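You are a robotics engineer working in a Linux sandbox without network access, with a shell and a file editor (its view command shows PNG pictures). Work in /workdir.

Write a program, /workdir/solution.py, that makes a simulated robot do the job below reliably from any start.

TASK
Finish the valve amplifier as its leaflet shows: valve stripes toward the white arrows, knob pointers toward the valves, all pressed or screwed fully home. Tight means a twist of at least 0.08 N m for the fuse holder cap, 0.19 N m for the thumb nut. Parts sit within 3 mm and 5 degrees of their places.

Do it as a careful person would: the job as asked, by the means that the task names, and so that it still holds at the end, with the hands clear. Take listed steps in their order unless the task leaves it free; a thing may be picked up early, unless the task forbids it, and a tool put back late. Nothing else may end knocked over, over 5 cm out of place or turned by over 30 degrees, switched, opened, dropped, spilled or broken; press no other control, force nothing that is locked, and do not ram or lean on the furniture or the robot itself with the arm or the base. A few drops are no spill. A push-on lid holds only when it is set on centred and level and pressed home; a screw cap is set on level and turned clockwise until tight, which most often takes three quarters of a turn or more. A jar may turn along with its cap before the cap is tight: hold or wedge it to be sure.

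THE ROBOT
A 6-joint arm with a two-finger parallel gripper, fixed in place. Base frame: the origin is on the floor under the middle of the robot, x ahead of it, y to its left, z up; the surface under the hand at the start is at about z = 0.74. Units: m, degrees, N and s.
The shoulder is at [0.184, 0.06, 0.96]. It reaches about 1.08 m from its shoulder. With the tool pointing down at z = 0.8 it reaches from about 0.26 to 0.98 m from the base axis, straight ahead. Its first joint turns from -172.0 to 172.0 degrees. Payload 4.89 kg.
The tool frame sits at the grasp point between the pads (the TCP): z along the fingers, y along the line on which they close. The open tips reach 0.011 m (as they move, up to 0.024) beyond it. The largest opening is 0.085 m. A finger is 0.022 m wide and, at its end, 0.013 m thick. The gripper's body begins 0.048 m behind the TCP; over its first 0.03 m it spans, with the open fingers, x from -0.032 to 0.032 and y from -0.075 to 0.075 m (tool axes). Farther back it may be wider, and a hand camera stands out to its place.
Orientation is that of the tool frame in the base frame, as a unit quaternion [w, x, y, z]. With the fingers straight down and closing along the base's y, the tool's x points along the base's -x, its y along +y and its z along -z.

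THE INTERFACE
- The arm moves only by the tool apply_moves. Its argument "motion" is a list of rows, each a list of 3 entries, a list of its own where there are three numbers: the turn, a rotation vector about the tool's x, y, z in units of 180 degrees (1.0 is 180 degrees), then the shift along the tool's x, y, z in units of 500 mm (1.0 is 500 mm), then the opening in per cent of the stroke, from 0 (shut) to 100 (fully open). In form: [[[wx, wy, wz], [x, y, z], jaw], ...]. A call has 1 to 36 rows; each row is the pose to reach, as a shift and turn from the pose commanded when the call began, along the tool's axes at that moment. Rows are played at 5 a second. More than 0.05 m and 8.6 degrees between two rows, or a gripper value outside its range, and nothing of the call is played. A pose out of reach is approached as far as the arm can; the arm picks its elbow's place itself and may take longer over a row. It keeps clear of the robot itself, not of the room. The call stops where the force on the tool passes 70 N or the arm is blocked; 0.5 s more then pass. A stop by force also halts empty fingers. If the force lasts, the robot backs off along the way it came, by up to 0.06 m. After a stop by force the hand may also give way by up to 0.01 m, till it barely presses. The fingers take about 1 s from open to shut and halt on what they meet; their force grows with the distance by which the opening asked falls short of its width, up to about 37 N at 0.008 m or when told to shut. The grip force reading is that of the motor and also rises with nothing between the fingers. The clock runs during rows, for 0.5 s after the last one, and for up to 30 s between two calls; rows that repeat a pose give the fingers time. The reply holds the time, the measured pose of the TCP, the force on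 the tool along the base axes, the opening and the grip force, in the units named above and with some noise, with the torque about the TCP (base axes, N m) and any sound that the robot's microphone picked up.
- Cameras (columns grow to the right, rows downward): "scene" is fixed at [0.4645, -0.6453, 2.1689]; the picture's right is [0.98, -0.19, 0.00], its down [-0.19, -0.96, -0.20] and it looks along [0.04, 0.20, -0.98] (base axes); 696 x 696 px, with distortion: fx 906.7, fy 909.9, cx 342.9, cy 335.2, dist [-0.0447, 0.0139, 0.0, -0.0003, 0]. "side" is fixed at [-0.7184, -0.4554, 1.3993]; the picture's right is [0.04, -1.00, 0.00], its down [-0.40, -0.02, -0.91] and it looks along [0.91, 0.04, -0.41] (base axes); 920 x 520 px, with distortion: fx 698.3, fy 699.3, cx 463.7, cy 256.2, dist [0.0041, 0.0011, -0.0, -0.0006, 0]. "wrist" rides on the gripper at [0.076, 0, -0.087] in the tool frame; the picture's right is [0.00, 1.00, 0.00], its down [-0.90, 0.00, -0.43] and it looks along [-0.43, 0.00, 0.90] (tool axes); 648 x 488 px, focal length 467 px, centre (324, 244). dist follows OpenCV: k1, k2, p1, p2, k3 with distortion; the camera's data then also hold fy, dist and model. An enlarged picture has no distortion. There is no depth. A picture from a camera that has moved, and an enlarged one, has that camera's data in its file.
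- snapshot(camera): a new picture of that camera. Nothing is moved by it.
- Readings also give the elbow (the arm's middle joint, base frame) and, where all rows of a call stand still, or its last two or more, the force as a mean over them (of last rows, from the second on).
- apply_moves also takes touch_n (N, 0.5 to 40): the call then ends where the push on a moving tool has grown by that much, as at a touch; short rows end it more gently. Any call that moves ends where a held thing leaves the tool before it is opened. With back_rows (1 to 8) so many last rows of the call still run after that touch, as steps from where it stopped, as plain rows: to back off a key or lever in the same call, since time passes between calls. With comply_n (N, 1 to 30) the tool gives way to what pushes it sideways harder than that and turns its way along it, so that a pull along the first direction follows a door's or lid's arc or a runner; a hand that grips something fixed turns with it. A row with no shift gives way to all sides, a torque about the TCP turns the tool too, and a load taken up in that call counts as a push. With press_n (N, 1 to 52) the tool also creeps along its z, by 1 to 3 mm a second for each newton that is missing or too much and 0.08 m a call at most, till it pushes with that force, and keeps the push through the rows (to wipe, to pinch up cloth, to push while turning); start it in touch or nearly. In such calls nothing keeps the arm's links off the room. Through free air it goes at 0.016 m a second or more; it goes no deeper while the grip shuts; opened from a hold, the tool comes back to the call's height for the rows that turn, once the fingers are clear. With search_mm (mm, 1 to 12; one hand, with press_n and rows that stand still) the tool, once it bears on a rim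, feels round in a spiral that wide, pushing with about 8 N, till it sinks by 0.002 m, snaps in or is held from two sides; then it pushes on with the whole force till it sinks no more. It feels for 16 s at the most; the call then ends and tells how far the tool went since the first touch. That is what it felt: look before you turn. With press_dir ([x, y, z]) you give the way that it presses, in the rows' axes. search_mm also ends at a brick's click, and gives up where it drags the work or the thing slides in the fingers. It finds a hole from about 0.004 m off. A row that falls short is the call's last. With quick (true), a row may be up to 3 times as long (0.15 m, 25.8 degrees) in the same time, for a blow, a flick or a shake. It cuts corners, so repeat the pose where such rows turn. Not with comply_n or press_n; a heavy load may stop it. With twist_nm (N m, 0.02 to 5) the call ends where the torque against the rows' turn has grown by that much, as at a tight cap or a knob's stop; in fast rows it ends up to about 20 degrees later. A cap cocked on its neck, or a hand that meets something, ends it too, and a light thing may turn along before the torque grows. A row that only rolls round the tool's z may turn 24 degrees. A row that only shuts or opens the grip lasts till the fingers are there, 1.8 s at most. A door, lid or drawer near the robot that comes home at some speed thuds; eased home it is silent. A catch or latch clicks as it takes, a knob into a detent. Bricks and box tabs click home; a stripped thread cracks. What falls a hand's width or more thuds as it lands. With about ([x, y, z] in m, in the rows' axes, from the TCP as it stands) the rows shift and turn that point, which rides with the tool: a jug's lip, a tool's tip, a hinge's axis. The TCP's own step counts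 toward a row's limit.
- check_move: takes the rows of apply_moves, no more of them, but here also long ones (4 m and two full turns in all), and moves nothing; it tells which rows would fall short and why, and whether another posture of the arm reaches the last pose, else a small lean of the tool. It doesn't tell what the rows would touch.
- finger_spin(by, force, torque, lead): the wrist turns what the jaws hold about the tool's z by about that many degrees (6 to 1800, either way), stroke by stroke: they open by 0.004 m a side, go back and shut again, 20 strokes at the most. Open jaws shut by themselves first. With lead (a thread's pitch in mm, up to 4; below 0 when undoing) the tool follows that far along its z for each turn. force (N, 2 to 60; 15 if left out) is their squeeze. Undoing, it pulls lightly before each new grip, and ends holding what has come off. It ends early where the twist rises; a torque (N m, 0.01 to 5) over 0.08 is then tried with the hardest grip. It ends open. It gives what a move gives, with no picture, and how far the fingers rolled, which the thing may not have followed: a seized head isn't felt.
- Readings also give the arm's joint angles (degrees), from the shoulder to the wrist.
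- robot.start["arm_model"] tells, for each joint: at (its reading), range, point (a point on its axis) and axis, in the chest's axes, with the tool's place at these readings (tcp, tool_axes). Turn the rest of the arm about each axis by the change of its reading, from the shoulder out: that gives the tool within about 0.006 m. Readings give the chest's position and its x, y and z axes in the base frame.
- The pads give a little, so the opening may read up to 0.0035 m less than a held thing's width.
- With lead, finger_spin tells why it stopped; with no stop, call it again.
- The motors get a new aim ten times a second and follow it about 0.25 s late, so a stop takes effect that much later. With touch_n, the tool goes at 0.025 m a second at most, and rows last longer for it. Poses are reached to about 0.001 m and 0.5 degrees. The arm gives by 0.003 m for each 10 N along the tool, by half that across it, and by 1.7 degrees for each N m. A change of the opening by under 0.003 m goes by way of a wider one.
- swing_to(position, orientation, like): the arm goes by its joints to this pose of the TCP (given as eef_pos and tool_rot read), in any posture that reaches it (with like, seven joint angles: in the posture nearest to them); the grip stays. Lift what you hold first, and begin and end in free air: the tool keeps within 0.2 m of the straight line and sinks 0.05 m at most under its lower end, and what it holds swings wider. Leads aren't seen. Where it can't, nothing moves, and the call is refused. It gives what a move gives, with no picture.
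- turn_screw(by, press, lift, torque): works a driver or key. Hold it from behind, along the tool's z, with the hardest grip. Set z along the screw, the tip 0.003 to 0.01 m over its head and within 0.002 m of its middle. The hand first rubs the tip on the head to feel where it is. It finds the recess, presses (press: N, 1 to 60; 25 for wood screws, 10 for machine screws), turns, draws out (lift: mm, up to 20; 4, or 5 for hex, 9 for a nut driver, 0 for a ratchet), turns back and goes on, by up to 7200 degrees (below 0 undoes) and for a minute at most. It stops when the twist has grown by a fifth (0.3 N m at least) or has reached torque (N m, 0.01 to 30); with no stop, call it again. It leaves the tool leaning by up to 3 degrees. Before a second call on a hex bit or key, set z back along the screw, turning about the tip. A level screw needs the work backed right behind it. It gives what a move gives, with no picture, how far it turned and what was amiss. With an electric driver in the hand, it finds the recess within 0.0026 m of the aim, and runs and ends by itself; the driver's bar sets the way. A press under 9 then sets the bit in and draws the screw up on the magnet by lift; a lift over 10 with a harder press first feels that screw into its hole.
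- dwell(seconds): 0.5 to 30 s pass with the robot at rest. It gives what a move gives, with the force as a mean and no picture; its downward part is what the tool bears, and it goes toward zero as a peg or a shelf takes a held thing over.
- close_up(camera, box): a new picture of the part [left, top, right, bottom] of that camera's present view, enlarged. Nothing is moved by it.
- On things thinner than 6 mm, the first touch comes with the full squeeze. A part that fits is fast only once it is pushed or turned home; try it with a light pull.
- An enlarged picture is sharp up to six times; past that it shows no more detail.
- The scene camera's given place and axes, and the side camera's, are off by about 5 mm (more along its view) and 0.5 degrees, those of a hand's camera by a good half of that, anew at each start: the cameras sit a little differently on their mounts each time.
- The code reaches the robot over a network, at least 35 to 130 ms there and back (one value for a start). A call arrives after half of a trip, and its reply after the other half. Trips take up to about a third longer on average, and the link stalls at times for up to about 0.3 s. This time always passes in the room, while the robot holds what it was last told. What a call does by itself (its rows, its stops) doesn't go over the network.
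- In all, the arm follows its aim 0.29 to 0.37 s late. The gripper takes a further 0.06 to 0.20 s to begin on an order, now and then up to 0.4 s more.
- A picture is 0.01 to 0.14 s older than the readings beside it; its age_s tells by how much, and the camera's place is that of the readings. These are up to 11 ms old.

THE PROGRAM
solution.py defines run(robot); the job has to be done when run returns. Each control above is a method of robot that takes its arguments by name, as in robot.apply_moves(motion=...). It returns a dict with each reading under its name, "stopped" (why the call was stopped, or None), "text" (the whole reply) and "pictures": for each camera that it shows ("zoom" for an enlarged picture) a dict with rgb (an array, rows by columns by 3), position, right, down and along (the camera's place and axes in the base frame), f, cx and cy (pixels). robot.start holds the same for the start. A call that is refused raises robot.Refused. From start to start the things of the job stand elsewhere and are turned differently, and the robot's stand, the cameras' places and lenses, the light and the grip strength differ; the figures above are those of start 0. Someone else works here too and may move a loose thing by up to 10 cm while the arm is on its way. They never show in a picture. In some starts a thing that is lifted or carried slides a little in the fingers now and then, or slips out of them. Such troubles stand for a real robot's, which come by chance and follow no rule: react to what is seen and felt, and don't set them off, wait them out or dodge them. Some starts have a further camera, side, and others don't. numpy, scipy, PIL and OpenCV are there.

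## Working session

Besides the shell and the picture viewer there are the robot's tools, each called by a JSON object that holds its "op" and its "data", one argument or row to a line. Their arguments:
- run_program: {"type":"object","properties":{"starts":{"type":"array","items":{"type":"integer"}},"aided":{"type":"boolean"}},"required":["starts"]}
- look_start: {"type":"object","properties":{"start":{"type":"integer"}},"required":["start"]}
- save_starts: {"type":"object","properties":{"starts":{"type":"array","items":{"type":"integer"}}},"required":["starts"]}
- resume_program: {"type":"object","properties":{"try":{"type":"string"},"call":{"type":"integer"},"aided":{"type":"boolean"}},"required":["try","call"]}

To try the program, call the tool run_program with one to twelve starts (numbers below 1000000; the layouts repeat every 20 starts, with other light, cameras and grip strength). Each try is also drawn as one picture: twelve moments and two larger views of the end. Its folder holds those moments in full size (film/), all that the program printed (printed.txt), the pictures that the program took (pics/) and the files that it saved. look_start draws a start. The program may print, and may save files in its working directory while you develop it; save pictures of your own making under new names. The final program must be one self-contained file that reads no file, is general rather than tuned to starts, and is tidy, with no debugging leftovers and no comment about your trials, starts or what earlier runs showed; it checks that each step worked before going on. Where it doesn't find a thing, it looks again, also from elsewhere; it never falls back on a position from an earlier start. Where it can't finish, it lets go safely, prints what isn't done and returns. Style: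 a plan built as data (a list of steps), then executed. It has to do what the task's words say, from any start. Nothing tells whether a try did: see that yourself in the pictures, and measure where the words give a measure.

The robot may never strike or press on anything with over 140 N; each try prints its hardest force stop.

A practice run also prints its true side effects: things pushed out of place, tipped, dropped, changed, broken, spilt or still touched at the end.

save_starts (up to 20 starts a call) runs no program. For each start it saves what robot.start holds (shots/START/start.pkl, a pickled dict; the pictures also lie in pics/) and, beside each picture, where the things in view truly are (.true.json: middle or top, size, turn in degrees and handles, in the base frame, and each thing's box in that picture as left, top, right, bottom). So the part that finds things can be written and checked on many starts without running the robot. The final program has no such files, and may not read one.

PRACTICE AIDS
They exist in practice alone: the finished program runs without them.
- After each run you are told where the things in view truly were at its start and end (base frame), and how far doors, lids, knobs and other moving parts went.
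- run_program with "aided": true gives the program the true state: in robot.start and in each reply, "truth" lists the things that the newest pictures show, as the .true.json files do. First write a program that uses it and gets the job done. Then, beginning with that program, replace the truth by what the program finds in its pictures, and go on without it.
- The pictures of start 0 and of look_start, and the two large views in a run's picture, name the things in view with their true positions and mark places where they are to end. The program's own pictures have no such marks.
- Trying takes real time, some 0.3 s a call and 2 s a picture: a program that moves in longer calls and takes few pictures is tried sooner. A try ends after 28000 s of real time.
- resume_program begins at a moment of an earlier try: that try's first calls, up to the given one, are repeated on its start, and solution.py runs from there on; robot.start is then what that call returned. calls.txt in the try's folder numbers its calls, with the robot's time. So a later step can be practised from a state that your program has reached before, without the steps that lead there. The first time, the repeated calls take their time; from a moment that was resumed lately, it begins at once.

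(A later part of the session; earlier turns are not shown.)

View /tmp/a.png

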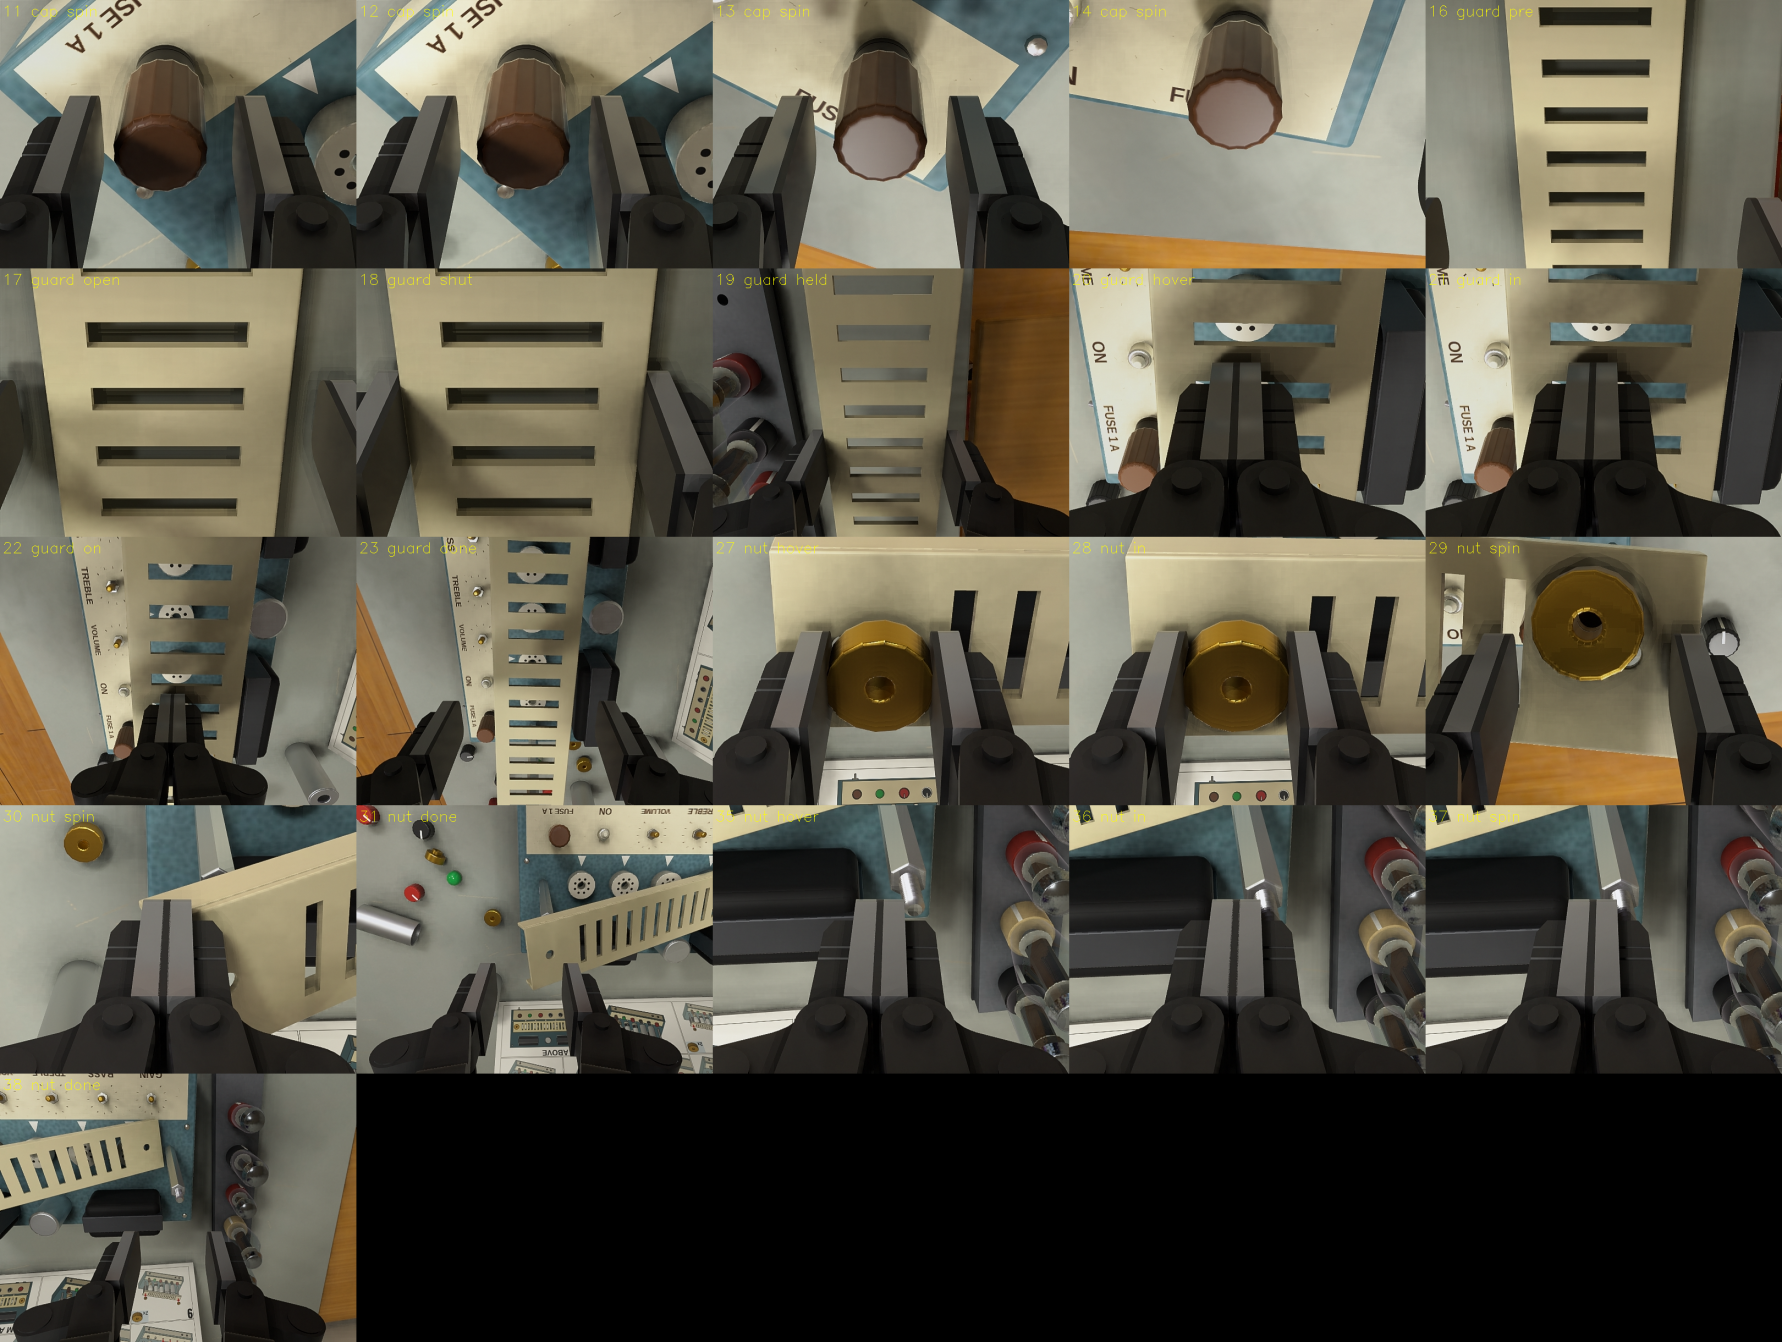

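```bash
cd /workdir; ls; ls dev runs; cat dev/lib1.py; cat dev/vis0.py
```

```text
dev
pics
runs
shots
solution.py
start0
dev:
ba0.py
lib0.py
lib1.py
mont.py
show.py
tri1.py
tri2.py
vis0.py
x3.npy

runs:
002_start3
003_start3
004_start3
005_start3
006_start3
007_start3
008_start3
009_start3
010_start3
import numpy as np, cv2, pickle, time
from scipy.spatial.transform import Rotation as Rot
np.set_printoptions(precision=1,suppress=True,linewidth=200)
_log=open('log.txt','w')
def LOG(*a): print(*a,file=_log,flush=True)
def q2R(q): return Rot.from_quat([q[1],q[2],q[3],q[0]]).as_matrix()
def rz(a): return Rot.from_euler('z',a,degrees=True).as_matrix()
def down(yaw,tilt=0):
    return rz(yaw)@np.diag([-1.,1,-1])@Rot.from_euler('y',tilt,degrees=True).as_matrix()
BIAS=np.array([.00077,.00041,.00015]); UP=np.array([0,0,1.])
C=np.array([0.5335,-0.3044,0.74]); CY=-97.186; Rc=rz(CY); BACK=CY+90
def W(x,y,z): return C+Rc@[x,y,z]/1000
class Arm:
    def __init__(s,robot):
        s.robot=robot; s.take(robot.dwell(seconds=0.5)); s.cp=s.p.copy(); s.cR=s.R.copy(); s.jaw=100 if s.r['gripper_width']>.084 else 0; s.meta=[]; s.ref=None
    def take(s,r):
        s.r=r; s.p=np.array(r['eef_pos'])-BIAS; s.R=q2R(r['tool_rot']); s.f=np.array(r['contact_force'])
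    def say(s,tag):
        r=s.r; extra=[l for l in r['text'].split('\n') if l.split(':')[0] not in ('clock','eef_pos','tool_rot','contact_force','wrist_torque','gripper_width','grip_force','joint angles','elbow','chest position','chest axes','mean force',"joints allow a turn about the tool's z of")]
        ref=s.cp if s.ref is None else np.r_[s.ref[:2],0]
        LOG(tag,'t',r['clock'],'xy',(s.p-ref)[:2]*1000,'z %.1f'%(s.p[2]*1000-740),'cz %.1f'%(s.cp[2]*1000-740),'F',s.f,'T',r['wrist_torque'],'w',r['gripper_width'],r['grip_force'],r['stopped'] or '',extra or '')
    def move(s,p=None,R=None,jaw=None,step=0.045,hold=0,tag=None,slow=False,**kw):
        p=s.cp if p is None else np.array(p,float); R=s.cR if R is None else R
        if jaw is not None: s.jaw=jaw
        d=s.cR.T@(p-s.cp); w=Rot.from_matrix(s.cR.T@R).as_rotvec(degrees=True)
        n=max(1,int(np.ceil(max(np.linalg.norm(d)/step,np.linalg.norm(w)/8.3))))
        fr=[k/n for k in range(1,n+1)]
        if slow:
            L=np.linalg.norm(d); t=np.array([16,10,7,5,4,3,2,1,0])/1000; t=t[t<L]; n=max(1,int(np.ceil(max((L-t[0])/step,np.linalg.norm(w)/8.3))))
            fr=list(np.arange(1,n+1)/n*(1-t[0]/L))+list(1-t[1:]/L)
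        rows=[[list(w*k/180),list(d*k/0.5),s.jaw] for k in fr]
        rows+=[rows[-1]]*hold
        r=s.robot.apply_moves(motion=rows,**kw); s.take(r)
        if r['stopped'] or 'press_n' in kw: s.cp=s.p-UP*s.f[2]*0.0003; s.cp[:2]=p[:2]; s.cR=R.copy()
        else: s.cp=p.copy(); s.cR=R.copy()
        if tag: s.say(tag)
        return r
    def settle(s,p,tol=0.0006):
        for k in range(6):
            e=p-s.p
            if np.abs(e[:2]).max()<tol and abs(e[2])<0.0011: break
            c=s.cp+e*0.6; s.move(c); 
        s.off=s.cp-p; s.cp=np.array(p,float); s.say('settle%d'%k)
    def snap(s,tag,box=None,cam='wrist'):
        r=s.robot.snapshot(camera=cam) if box is None else s.robot.close_up(camera=cam,box=box)
        p=list(r['pictures'].values())[0]
        s.meta.append(dict(p,pos=s.r['eef_pos'],rot=s.r['tool_rot'],box=box,tag=tag,cam=cam,w=s.r['gripper_width']))
        pickle.dump(s.meta,open('meta.pkl','wb'))
    def over(s,p,head,z=1.0,jaw=None):
        s.ref=None
        if s.cp[2]<z-.001: s.move(np.r_[s.cp[:2],z])
        s.move(np.r_[p[:2],z],down(head),jaw); s.ref=np.array(p)
    def pick(s,xy,tip,head,dia,tag):
        LOG('== pick',tag)
        p=np.r_[xy,0.74+(tip+24)/1000]
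        s.over(p,head,jaw=(dia+14)/.85)
        s.move(p+UP*0.06,slow=True,tag='pre'); s.snap(tag+' pre',[162,122,486,366])
        s.move(p,slow=True,tag='down',touch_n=8); s.settle(p)
        s.snap(tag+' open',[162,200,486,444])
        s.move(jaw=0,hold=3,tag='shut')
        s.snap(tag+' shut',[162,200,486,444])
        s.move(p+UP*0.02,step=0.004,tag='lift')
        s.move(p+UP*0.1,tag='lift')
    def put(s,P,tcpz,head,first,tag,fmax=17,above=0.012):
        LOG('== put',tag,'expect',tcpz)
        p=np.r_[P[:2],0.74+tcpz/1000]
        s.over(p,head,1.04)
        q=p+UP*(first/1000+0.004)
        s.move(q,slow=True,tag='hover'); s.settle(q)
        s.snap(tag+' hover',[162,200,486,444])
        z=q[2]
        while z>p[2]-0.02:
            z-=0.002; s.move(np.r_[p[:2],z],hold=1,tag='in')
            if s.f[2]>fmax or 'heard' in s.r['text']: break
        s.snap(tag+' in',[162,200,486,444])
    def pull(s):
        s.move(s.p,hold=1,tag='relax')
        s.move(s.cp+UP*0.002,hold=1,tag='pull')
        s.move(s.cp-UP*0.002,hold=1,tag='back')
    def release(s,dia,tag):
        s.move(jaw=(dia+9)/.85,hold=2,tag='open'); s.move(s.cp+UP*0.06,step=0.02,tag='up'); s.snap(tag+' done')
import numpy as np, cv2, pickle, json
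from scipy.spatial.transform import Rotation as Rot
from scipy.optimize import least_squares
np.set_printoptions(precision=4,suppress=True,linewidth=200)
def q2R(q): return Rot.from_quat([q[1],q[2],q[3],q[0]]).as_matrix()
def rz(a): return Rot.from_euler('z',a,degrees=True).as_matrix()
class Cam:
    def __init__(s,p,fix=np.zeros(6)):
        s.rgb=p['rgb']; R=np.array([p['right'],p['down'],p['along']]).T
        u,_,v=np.linalg.svd(R); R=u@v
        s.pos=np.array(p['position'])+R@fix[:3]; s.R=R@Rot.from_rotvec(fix[3:6]).as_matrix()
        s.f=np.array([p['f'],p.get('fy',p['f'])]); s.c=np.array([p['cx'],p['cy']])-0.5; s.dist=p.get('dist')
    def proj(s,P):
        q=(np.asarray(P)-s.pos)@s.R; xy=q[...,:2]/q[...,2:]
        if s.dist is not None:
            k1,k2,p1,p2,k3=s.dist; x,y=xy[...,0],xy[...,1]; r=x*x+y*y; g=1+r*(k1+r*(k2+r*k3))
            xy=np.stack([x*g+2*p1*x*y+p2*(r+2*x*x),y*g+p1*(r+2*y*y)+2*p2*x*y],-1)
        return xy*s.f+s.c
    def ray(s,uv):
        xy=(np.asarray(uv,float)-s.c)/s.f
        return np.concatenate([xy,np.ones(xy.shape[:-1]+(1,))],-1)@s.R.T
    def onz(s,uv,z):
        d=s.ray(uv); return s.pos+d*((z-s.pos[2])/d[...,2:])
    def ortho(s,o,ex,ey,nx,ny,res):
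        X,Y=np.meshgrid((np.arange(nx)-(nx-1)/2)*res,(np.arange(ny)-(ny-1)/2)*res)
        uv=s.proj(np.array(o)+X[...,None]*ex+Y[...,None]*ey).astype(np.float32)
        return cv2.remap(s.rgb,uv[...,0],uv[...,1],cv2.INTER_CUBIC)
def tri(cams,uvs):
    A=np.zeros((3,3));b=np.zeros(3)
    for c,uv in zip(cams,uvs):
        d=c.ray(uv); d/=np.linalg.norm(d); M=np.eye(3)-np.outer(d,d); A+=M; b+=M@c.pos
    return np.linalg.solve(A,b)
```

```bash
cd /workdir; cat dev/ba0.py; cat dev/show.py; cat dev/mont.py; cat solution.py | tail -120
```

```text
from vis0 import *
from mont import mont
M=pickle.load(open('../runs/004_start3/meta.pkl','rb'))[:16]
def pins(sp,r):
    a=np.radians(22.5+45*np.arange(8))
    return np.array([[k*sp+r*np.cos(t),r*np.sin(t),0] for k in range(-2,3) for t in a])
C=np.array([0.539,-0.305,0])+rz(-97)@[0,-0.0055,0.8125]
x=np.r_[np.zeros(6),C,-97,0.052,0.0087,0,0,0]
def cam(m,x):
    c=Cam(m,x[:6]); z=c.f[0]/467.4; c.f=c.f*(1+x[12]); c.c=c.c+x[13:15]*z; return c
def detect(c,x,search):
    Rc=rz(x[9]); out=[];ims=[]
    res=0.0002
    for k in range(5):
        o=x[6:9]+Rc@[(k-2)*x[10],0,0]
        n=int(0.026/res)+2*int(search/res)+1
        uv=c.proj(o+np.array([[-.013,-.013,0],[.013,.013,0],[.013,-.013,0],[-.013,.013,0]]))
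        if (uv<0).any() or (uv>[647,487]).any(): continue
        g=c.ortho(o,Rc[:,0],Rc[:,1],n,n,res).mean(2).astype(np.float32)
        m=int(0.026/res)+1
        X,Y=np.meshgrid((np.arange(m)-(m-1)/2)*res,(np.arange(m)-(m-1)/2)*res)
        P=pins(0,x[11])[:8]
        T=np.ones((m,m),np.float32)
        for p in P: T-=np.clip((0.0014-np.hypot(X-p[0],Y-p[1]))/0.0005+.5,0,1)
        mask=((np.hypot(X,Y)>0.0065)&(np.hypot(X,Y)<0.013)).astype(np.float32)
        s=cv2.matchTemplate(g,T,cv2.TM_CCOEFF_NORMED,mask=mask); _,v,_,l=cv2.minMaxLoc(s)
        if v<0.6: continue
        for j,p in enumerate(P):
            cx=l[0]+(m-1)/2+p[0]/res; cy=l[1]+(m-1)/2+p[1]/res
            for it in range(3):
                w=cv2.getRectSubPix(g,(25,25),(cx,cy)); xx,yy=np.meshgrid(np.arange(25)-12,np.arange(25)-12); r=np.hypot(xx,yy)
                hi=np.median(w[(r>10)&(r<12)]); lo=w[r<4].min(); ww=np.clip((hi-w)/(hi-lo)-.3,0,.4)*(r<11)
                cx+=(ww*xx).sum()/ww.sum(); cy+=(ww*yy).sum()/ww.sum()
            W=o+Rc@[(cx-(n-1)/2)*res,(cy-(n-1)/2)*res,0]
            out.append((k*8+j,c.proj(W)))
    return out
for it,search in enumerate((0.008,0.002)):
    obs=[detect(cam(m,x),x,search) for m in M]
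    print([len(o) for o in obs])
    def res(x,split=False):
        P=pins(x[10],x[11])@rz(x[9]).T+x[6:9]
        r=[(cam(m,x).proj(P[[i for i,_ in o]])-np.array([u for _,u in o]))/(m['f']/467.4) for m,o in zip(M,obs) if o]
        return r if split else np.concatenate(r).ravel()
    for free in (12,15):
        s=least_squares(lambda y:res(np.r_[y,np.zeros(15-free)]),x[:free],x_scale='jac')
        y=np.r_[s.x,np.zeros(15-free)]
        print(y[:3]*1000,np.degrees(y[3:6]),y[6:10],y[10:12]*1000,y[12:],np.sqrt(np.mean(s.fun**2)))
        if free==12: x=y
for r in res(x,True): print(r.mean(0),r.std(0))
np.save('x3.npy',x)
import sys,pickle,glob,os
sys.path.insert(0,os.path.dirname(__file__))
from mont import mont
d=sorted(glob.glob('/workdir/runs/*'))[-1] if sys.argv[1]=='last' else glob.glob('/workdir/runs/%s_*'%sys.argv[1])[0]
M=pickle.load(open(d+'/meta.pkl','rb')); pats=sys.argv[4:]
I=[i for i,m in enumerate(M) if not pats or any(p in m['tag'] for p in pats)]
mont([M[i]['rgb'][...,::-1] for i in I],int(sys.argv[2]),'/tmp/a.png',float(sys.argv[3]),['%d %s'%(i,M[i]['tag']) for i in I])
import sys,cv2,numpy as np
def mont(ims,cols,out,scale=1,labels=None):
    h=max(i.shape[0] for i in ims); w=max(i.shape[1] for i in ims)
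    rows=(len(ims)+cols-1)//cols
    M=np.zeros((rows*h,cols*w,3),np.uint8)
    for k,i in enumerate(ims):
        if i.ndim==2: i=np.dstack([i]*3)
        y,x=k//cols*h,k%cols*w
        M[y:y+i.shape[0],x:x+i.shape[1]]=i
        if labels: cv2.putText(M,str(labels[k]),(x+4,y+int(16/scale)),0,0.5/scale,(0,255,255),max(1,int(1/scale)))
    if scale!=1: M=cv2.resize(M,None,fx=scale,fy=scale,interpolation=cv2.INTER_AREA)
    cv2.imwrite(out,M)
if __name__=='__main__':
    out,cols,scale=sys.argv[1],int(sys.argv[2]),float(sys.argv[3])
    mont([cv2.imread(f) for f in sys.argv[4:]],cols,out,scale,[f.split('/')[-1][:-4] for f in sys.argv[4:]])
import numpy as np, cv2, pickle, time
from scipy.spatial.transform import Rotation as Rot
np.set_printoptions(precision=1,suppress=True,linewidth=200)
_log=open('log.txt','w')
def LOG(*a): print(*a,file=_log,flush=True)
def q2R(q): return Rot.from_quat([q[1],q[2],q[3],q[0]]).as_matrix()
def rz(a): return Rot.from_euler('z',a,degrees=True).as_matrix()
def down(yaw,tilt=0):
    return rz(yaw)@np.diag([-1.,1,-1])@Rot.from_euler('y',tilt,degrees=True).as_matrix()
BIAS=np.array([.00077,.00041,.00015]); UP=np.array([0,0,1.])
C=np.array([0.5335,-0.3044,0.74]); CY=-97.186; Rc=rz(CY); BACK=CY+90
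def W(x,y,z): return C+Rc@[x,y,z]/1000
class Arm:
    def __init__(s,robot):
        s.robot=robot; s.take(robot.dwell(seconds=0.5)); s.cp=s.p.copy(); s.cR=s.R.copy(); s.jaw=100 if s.r['gripper_width']>.084 else 0; s.meta=[]; s.ref=None
    def take(s,r):
        s.r=r; s.p=np.array(r['eef_pos'])-BIAS; s.R=q2R(r['tool_rot']); s.f=np.array(r['contact_force'])
    def say(s,tag):
        r=s.r; extra=[l for l in r['text'].split('\n') if l.split(':')[0] not in ('clock','eef_pos','tool_rot','contact_force','wrist_torque','gripper_width','grip_force','joint angles','elbow','chest position','chest axes','mean force',"joints allow a turn about the tool's z of")]
        ref=s.cp if s.ref is None else np.r_[s.ref[:2],0]
        LOG(tag,'t',r['clock'],'xy',(s.p-ref)[:2]*1000,'z %.1f'%(s.p[2]*1000-740),'cz %.1f'%(s.cp[2]*1000-740),'F',s.f,'T',r['wrist_torque'],'w',r['gripper_width'],r['grip_force'],r['stopped'] or '',extra or '')
    def move(s,p=None,R=None,jaw=None,step=0.045,hold=0,tag=None,slow=False,**kw):
        p=s.cp if p is None else np.array(p,float); R=s.cR if R is None else R
        if jaw is not None: s.jaw=jaw
        d=s.cR.T@(p-s.cp); w=Rot.from_matrix(s.cR.T@R).as_rotvec(degrees=True)
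        n=max(1,int(np.ceil(max(np.linalg.norm(d)/step,np.linalg.norm(w)/8.3))))
        fr=[k/n for k in range(1,n+1)]
        if slow:
            L=np.linalg.norm(d); t=np.array([16,10,7,5,4,3,2,1,0])/1000; t=t[t<L]; n=max(1,int(np.ceil(max((L-t[0])/step,np.linalg.norm(w)/8.3))))
            fr=list(np.arange(1,n+1)/n*(1-t[0]/L))+list(1-t[1:]/L)
        rows=[[list(w*k/180),list(d*k/0.5),s.jaw] for k in fr]
        rows+=[rows[-1]]*hold
        r=s.robot.apply_moves(motion=rows,**kw); s.take(r)
        if r['stopped'] or 'press_n' in kw: s.cp=s.p-UP*s.f[2]*0.0003; s.cp[:2]=p[:2]; s.cR=R.copy()
        else: s.cp=p.copy(); s.cR=R.copy()
        if tag: s.say(tag)
        return r
    def settle(s,p,tol=0.0006):
        for k in range(6):
            e=p-s.p
            if np.abs(e[:2]).max()<tol and abs(e[2])<0.0011: break
            c=s.cp+e*0.6; s.move(c); 
        s.off=s.cp-p; s.cp=np.array(p,float); s.say('settle%d'%k)
    def snap(s,tag,box=None,cam='wrist'):
        r=s.robot.snapshot(camera=cam) if box is None else s.robot.close_up(camera=cam,box=box)
        p=list(r['pictures'].values())[0]
        s.meta.append(dict(p,pos=s.r['eef_pos'],rot=s.r['tool_rot'],box=box,tag=tag,cam=cam,w=s.r['gripper_width']))
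        pickle.dump(s.meta,open('meta.pkl','wb'))
    def over(s,p,head,z=1.0,jaw=None):
        s.ref=None
        if s.cp[2]<z-.001: s.move(np.r_[s.cp[:2],z])
        s.move(np.r_[p[:2],z],down(head),jaw); s.ref=np.array(p)
    def pick(s,xy,tip,head,dia,tag):
        LOG('== pick',tag)
        p=np.r_[xy,0.74+(tip+24)/1000]
        s.over(p,head,jaw=(dia+14)/.85)
        s.move(p+UP*0.06,slow=True,tag='pre'); s.snap(tag+' pre',[162,122,486,366])
        s.move(p,slow=True,tag='down',touch_n=8); s.settle(p)
        s.snap(tag+' open',[162,200,486,444])
        s.move(jaw=0,hold=3,tag='shut')
        s.snap(tag+' shut',[162,200,486,444])
        s.move(p+UP*0.02,step=0.004,tag='lift')
        s.move(p+UP*0.1,tag='lift')
    def put(s,P,tcpz,head,first,tag,fmax=17,above=0.012):
        LOG('== put',tag,'expect',tcpz)
        p=np.r_[P[:2],0.74+tcpz/1000]
        s.over(p,head,1.04)
        q=p+UP*(first/1000+0.004)
        s.move(q,slow=True,tag='hover'); s.settle(q)
        s.snap(tag+' hover',[162,200,486,444])
        z=q[2]
        while z>p[2]-0.02:
            z-=0.002; s.move(np.r_[p[:2],z],hold=1,tag='in')
            if s.f[2]>fmax or 'heard' in s.r['text']: break
        s.snap(tag+' in',[162,200,486,444])
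    def pull(s):
        s.move(s.p,hold=1,tag='relax')
        s.move(s.cp+UP*0.002,hold=1,tag='pull')
        s.move(s.cp-UP*0.002,hold=1,tag='back')
    def release(s,dia,tag):
        s.move(jaw=(dia+9)/.85,hold=2,tag='open'); s.move(s.cp+UP*0.06,step=0.02,tag='up'); s.snap(tag+' done')
def run(robot):
    a=Arm(robot); a.move(a.cp+UP*0.02)
    def spin(tag,**kw):
        r=robot.finger_spin(**kw); a.take(r); a.say(tag); LOG('   heading',np.degrees(np.arctan2(-a.R[1,0],-a.R[0,0]))-BACK)
        a.cp=a.p.copy(); a.cR=a.R.copy(); a.jaw=r['gripper_width']/.00085
        return r
    a.pick((.48,-.045),25,0,6,'fuse')
    a.put(W(135,-57,0),81+21+24-20,BACK-15,12,'fuse',fmax=3)
    a.release(6,'fuse')
    a.pick((.521,-.688),17,BACK,22,'cap')
    a.put(W(135,-57,0),72+17+24,BACK+20,12,'cap',fmax=4)
    for k in range(8):
        r=spin('spin',by=180 if k else 60,force=20,torque=0.12,lead=1.0)
        a.snap('cap spin',[162,200,486,444])
        if 'tight' in r['text'] or r['stopped']: break
    a.release(22,'cap')
    a.pick((.5476,.0687),0,-4.24,56,'guard')
    a.snap('guard held')
    a.put(W(0,0,0),186-12+24,CY,16,'guard',fmax=8)
    a.snap('guard on')
    a.release(56,'guard')
    for xy,sx in (((.5884,-.5763),1),((.5729,-.5238),-1)):
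        a.pick(xy,4,BACK,24,'nut')
        a.put(W(150*sx,0,0),188+4+24,BACK,15,'nut',fmax=4)
        for k in range(8):
            r=spin('spin',by=360,force=20,torque=0.25,lead=1.0)
            a.snap('nut spin',[162,200,486,444])
            if 'tight' in r['text'] or r['stopped']: break
        a.release(24,'nut')
```

View /workdir/start0/pics/000_scene.png

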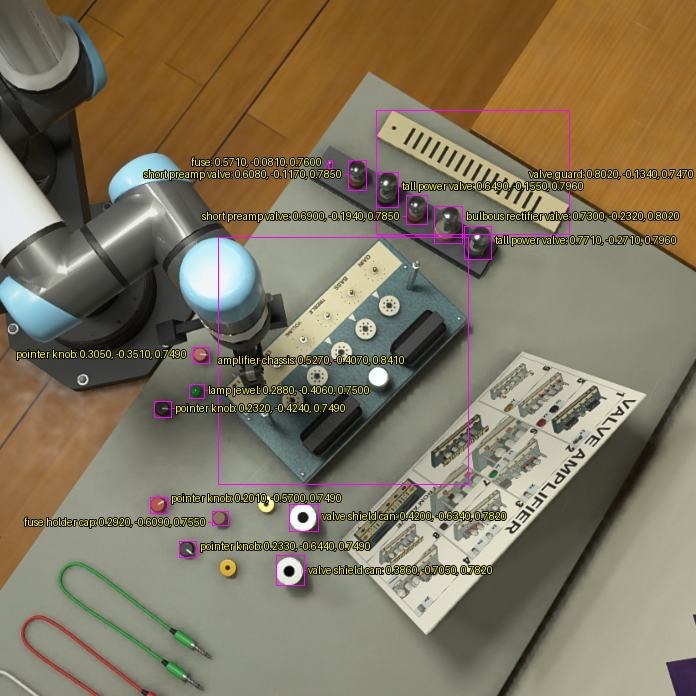

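```bash
cd /workdir; ls shots/0 shots/0/pics; python3 -c "
import json
d=json.load(open('shots/0/pics/000_scene.true.json'))
print(json.dumps(d)[:3500])
"; cat runs/010_start3/log.txt | cut -c1-330 | tail -75 | head -50
```

```text
shots/0:
pics
start.pkl

shots/0/pics:
000_scene.json
000_scene.png
000_scene.true.json
000_side.json
000_side.png
000_side.true.json
000_wrist.json
000_wrist.png
000_wrist.true.json
{"time_s": 0.0, "things": [{"name": "amplifier chassis", "centre": [0.527, -0.407, 0.841], "size": [0.36, 0.19, 0.203], "yaw": -147.0, "tilt": 0, "foot_top_z": [0.74, 0.943], "box": [218, 237, 468, 484]}, {"name": "fuse", "centre": [0.571, -0.081, 0.76], "size": [0.006, 0.006, 0.032], "yaw": -133.0, "tilt": 0, "foot_top_z": [0.744, 0.776], "box": [328, 160, 332, 168]}, {"name": "valve guard", "centre": [0.802, -0.134, 0.747], "size": [0.336, 0.054, 0.014], "yaw": -41.0, "tilt": 0, "foot_top_z": [0.74, 0.754], "box": [376, 110, 569, 234]}, {"name": "short preamp valve", "centre": [0.608, -0.117, 0.785], "size": [0.03, 0.03, 0.077], "yaw": -118.0, "tilt": 0, "foot_top_z": [0.747, 0.824], "box": [348, 160, 366, 190]}, {"name": "valve shield can", "centre": [0.42, -0.634, 0.782], "size": [0.04, 0.038, 0.084], "yaw": -123.0, "tilt": 0, "foot_top_z": [0.74, 0.824], "box": [289, 504, 318, 531]}, {"name": "short preamp valve", "centre": [0.69, -0.194, 0.785], "size": [0.03, 0.03, 0.077], "yaw": -153.0, "tilt": 0, "foot_top_z": [0.747, 0.824], "box": [406, 195, 427, 224]}, {"name": "valve shield can", "centre": [0.386, -0.705, 0.782], "size": [0.04, 0.038, 0.084], "yaw": -139.0, "tilt": 0, "foot_top_z": [0.74, 0.824], "box": [276, 555, 304, 585]}, {"name": "tall power valve", "centre": [0.649, -0.155, 0.796], "size": [0.032, 0.032, 0.099], "yaw": -158.0, "tilt": 0, "foot_top_z":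 [0.747, 0.846], "box": [376, 172, 398, 207]}, {"name": "tall power valve", "centre": [0.771, -0.271, 0.796], "size": [0.032, 0.032, 0.099], "yaw": -123.0, "tilt": 0, "foot_top_z": [0.747, 0.846], "box": [464, 226, 491, 259]}, {"name": "bulbous rectifier valve", "centre": [0.73, -0.232, 0.802], "size": [0.042, 0.042, 0.111], "yaw": -103.0, "tilt": 0, "foot_top_z": [0.747, 0.858], "box": [434, 206, 462, 243]}, {"name": "pointer knob", "centre": [0.305, -0.351, 0.749], "size": [0.024, 0.024, 0.019], "yaw": -106.0, "tilt": 0, "foot_top_z": [0.74, 0.759], "box": [193, 347, 209, 363]}, {"name": "pointer knob", "centre": [0.233, -0.644, 0.749], "size": [0.024, 0.024, 0.019], "yaw": -138.0, "tilt": 0, "foot_top_z": [0.74, 0.759], "box": [179, 541, 196, 557]}, {"name": "pointer knob", "centre": [0.232, -0.424, 0.749], "size": [0.024, 0.024, 0.019], "yaw": -108.0, "tilt": 0, "foot_top_z": [0.74, 0.759], "box": [154, 401, 171, 417]}, {"name": "pointer knob", "centre": [0.201, -0.57, 0.749], "size": [0.024, 0.024, 0.019], "yaw": -71.0, "tilt": 0, "foot_top_z": [0.74, 0.759], "box": [150, 497, 167, 513]}, {"name": "lamp jewel", "centre": [0.288, -0.406, 0.75], "size": [0.02, 0.02, 0.02], "yaw": -127.0, "tilt": 0, "foot_top_z": [0.74, 0.76], "box": [189, 384, 204, 398]}, {"name": "fuse holder cap", "centre": [0.292, -0.609, 0.755], "size": [0.022, 0.022, 0.03], "yaw": -100.0, "tilt": 0, "foot_top_z": [0.74, 0.769], "box": [212, 511, 228, 525]}]}
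settle1 t 45.5 xy [0.3 0.1] z 41.7 cz 41.0 F [ 0.7  0.3 -0.5] T [-0.02, 0.01, 0.02] w 0.0359 0.0  
shut t 47.5 xy [0.3 0.1] z 41.7 cz 41.0 F [0.1 0.7 0.3] T [-0.02, 0.0, 0.01] w 0.0216 20.5  
lift t 49.6 xy [0.  0.3] z 61.1 cz 61.0 F [-0.3 -0.5  0.1] T [-0.04, 0.0, 0.04] w 0.0216 20.4  
lift t 50.7 xy [0.5 1.1] z 140.0 cz 141.0 F [-0.4  0.4  0.1] T [0.01, -0.02, -0.02] w 0.0216 20.4  
== put cap expect 113
hover t 57.2 xy [-0.4  1. ] z 128.9 cz 129.0 F [ 0.9 -0.3  0.7] T [0.01, -0.02, -0.01] w 0.0216 21.4  
settle4 t 60.7 xy [-0.3  0.4] z 128.6 cz 129.0 F [ 0.2 -0.1  0.3] T [0.02, -0.01, -0.03] w 0.0216 21.3  
in t 61.9 xy [0.6 0.3] z 126.8 cz 127.0 F [ 0.2  0.8 -0.1] T [0.0, 0.02, 0.02] w 0.0216 20.9  
in t 63.0 xy [0.6 1.2] z 124.8 cz 125.0 F [ 1.2 -0.3 -0.7] T [-0.03, -0.05, 0.0] w 0.0216 20.6  
in t 64.1 xy [0.5 0.3] z 122.6 cz 123.0 F [ 0.6 -1.  -0.3] T [-0.02, 0.04, 0.0] w 0.0216 20.6  
in t 65.2 xy [0.5 0.1] z 120.6 cz 121.0 F [0.7 0.8 0.6] T [0.03, 0.0, 0.0] w 0.0216 20.4  
in t 66.2 xy [-0.   0.1] z 118.9 cz 119.0 F [ 0.9 -0.7 -0.1] T [0.01, -0.01, 0.02] w 0.0216 21.0  
in t 67.3 xy [0.1 0.5] z 118.0 cz 117.0 F [ 0.3 -2.9  0.2] T [-0.09, -0.02, -0.01] w 0.0216 21.0  
in t 68.4 xy [0.4 0.1] z 117.4 cz 115.0 F [-3.5 -1.4  4.7] T [-0.04, 0.02, 0.01] w 0.0216 21.2  
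spin t 75.1 xy [1.5 1. ] z 114.6 cz 115.0 F [ 0.1 -1.1  0.5] T [-0.04, 0.04, -0.03] w 0.0325 0.1  ['fingers rolled: 60.0', 'strokes: 1']
   heading -39.994010066563106
spin t 92.6 xy [0.3 0.1] z 114.9 cz 114.6 F [0.  0.2 0.2] T [0.0, 0.0, -0.04] w 0.0325 0.1  ['fingers rolled: 180.0', 'strokes: 3']
   heading -40.203864549161715
spin t 109.8 xy [-1.7 -0.7] z 115.3 cz 114.9 F [ 0.1 -0.5 -0.8] T [0.03, -0.03, -0.01] w 0.0333 0.0  ['fingers rolled: 180.0', 'strokes: 3']
   heading -147.40960519037
spin t 176.3 xy [-6.7 10.2] z 116.3 cz 115.3 F [ 0.  -0.2  0.5] T [-0.02, -0.03, 0.0] w 0.085 0.1 the twist at the wrist rose to the torque asked for ['fingers rolled: 115.0', 'strokes: 3', 'stopped: the twist at the wrist rose to the torque asked for']
   heading -167.88234525761177
open t 178.5 xy [-6.8 10.2] z 116.3 cz 116.3 F [ 0.5  0.6 -0.6] T [-0.02, 0.0, 0.01] w 0.0312 0.0  
up t 179.8 xy [-4.5 10.2] z 177.4 cz 176.2 F [ 0.1 -0.3 -0.9] T [0.0, -0.01, 0.01] w 0.0312 0.1  
== pick guard
pre t 188.9 xy [-0.2 -0.3] z 83.8 cz 84.0 F [ 0.  -0.7  0.2] T [0.0, 0.0, -0.02] w 0.0705 0.0  
down t 193.1 xy [ 0.5 -0.5] z 24.7 cz 24.0 F [0.4 0.9 0.2] T [-0.03, 0.02, 0.01] w 0.0705 0.0  
settle0 t 193.1 xy [ 0.5 -0.5] z 24.7 cz 24.0 F [0.4 0.9 0.2] T [-0.03, 0.02, 0.01] w 0.0705 0.0  
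shut t 195.0 xy [ 0.5 -0.5] z 24.8 cz 24.0 F [-0.5  0.4 -0.1] T [0.0, -0.06, 0.02] w 0.0538 21.5  
lift t 197.0 xy [-0.5 -1.6] z 44.5 cz 44.0 F [ 0.3 -0.5 -1.4] T [-0.02, 0.0, 0.0] w 0.0538 20.8  
lift t 198.1 xy [ 1.5 -4.2] z 127.1 cz 124.0 F [-0.5  1.  -1.5] T [0.03, -0.02, 0.05] w 0.0538 21.4  
== put guard expect 198
hover t 205.8 xy [-3.9 -3.2] z 222.2 cz 218.0 F [-0.9 -0.8 10.1] T [-0.11, 0.04, -0.01] w 0.0 11.8  
settle5 t 211.0 xy [-0.1 -0.9] z 221.6 cz 218.0 F [-11.1  -8.6  42.2] T [-0.68, 0.33, -0.12] w 0.0 11.1  
in t 212.2 xy [ 0.  -0.9] z 221.6 cz 216.0 F [-10.7  -8.4  42.2] T [-0.72, 0.33, -0.07] w 0.0 11.1  
open t 215.8 xy [ 1.1 -0.4] z 221.9 cz 216.0 F [0.1 0.2 0. ] T [0.03, 0.01, -0.01] w 0.0649 0.1  
up t 217.3 xy [2.6 4.2] z 262.0 cz 276.0 F [0.1 0.  0.6] T [-0.03, -0.03, 0.0] w 0.0649 0.1  
== pick nut
pre t 223.4 xy [3.7 5.3] z 72.0 cz 88.0 F [-0.1 -0.1  0.3] T [0.01, -0.02, 0.0] w 0.0374 0.0  
down t 224.8 xy [4.1 4.8] z 69.5 cz 69.1 F [0.6 0.5 1.1] T [-0.09, 0.01, 0.0] w 0.0382 0.3 stopped in row 1: the force on the tool changed by as much as was asked; the commanded pose now lies on the row's line, as far along as the tool got ["stopped in row 1: the force on the tool changed by as much as was asked; the commanded p
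settle5 t 230.0 xy [ 0.2 -0.2] z 27.4 cz 28.0 F [-0.8 -0.6 -0.2] T [-0.01, 0.01, -0.02] w 0.0381 0.0  
shut t 232.2 xy [ 0.2 -0.1] z 27.4 cz 28.0 F [-0.2  0.5 -0.3] T [-0.02, 0.0, -0.01] w 0.025 20.7  
lift t 234.2 xy [ 0.2 -0.9] z 48.4 cz 48.0 F [-0.4  0.1 -0.5] T [-0.02, 0.01, 0.02] w 0.025 21.0  
lift t 235.3 xy [0.2 2.2] z 127.9 cz 128.0 F [-0.4  0.   0.1] T [0.03, 0.01, 0.01] w 0.025 21.3  
== put nut expect 216
hover t 240.9 xy [ 1.2 -1.1] z 235.8 cz 235.0 F [-0.5  0.6 -0.1] T [0.01, -0.01, 0.03] w 0.025 20.8  
settle1 t 241.8 xy [-0.1  0. ] z 235.6 cz 235.0 F [-0.3  0.3 -0.6] T [0.0, -0.01, -0.02] w 0.025 20.7  
in t 243.0 xy [-1.   0.1] z 233.9 cz 233.0 F [ 0.6 -0.1  0.6] T [-0.01, -0.04, -0.01] w 0.025 20.4  
in t 244.1 xy [-1.   0.1] z 233.8 cz 231.0 F [0.6 0.9 4.7] T [0.02, 0.0, 0.0] w 0.025 20.6  
spin t 264.1 xy [ 0.1 -1.7] z 234.5 cz 231.0 F [0.8 0.1 0.6] T [-0.01, -0.01, 0.0] w 0.0377 0.1  ['fingers rolled: 360.0', 'strokes: 3']
```

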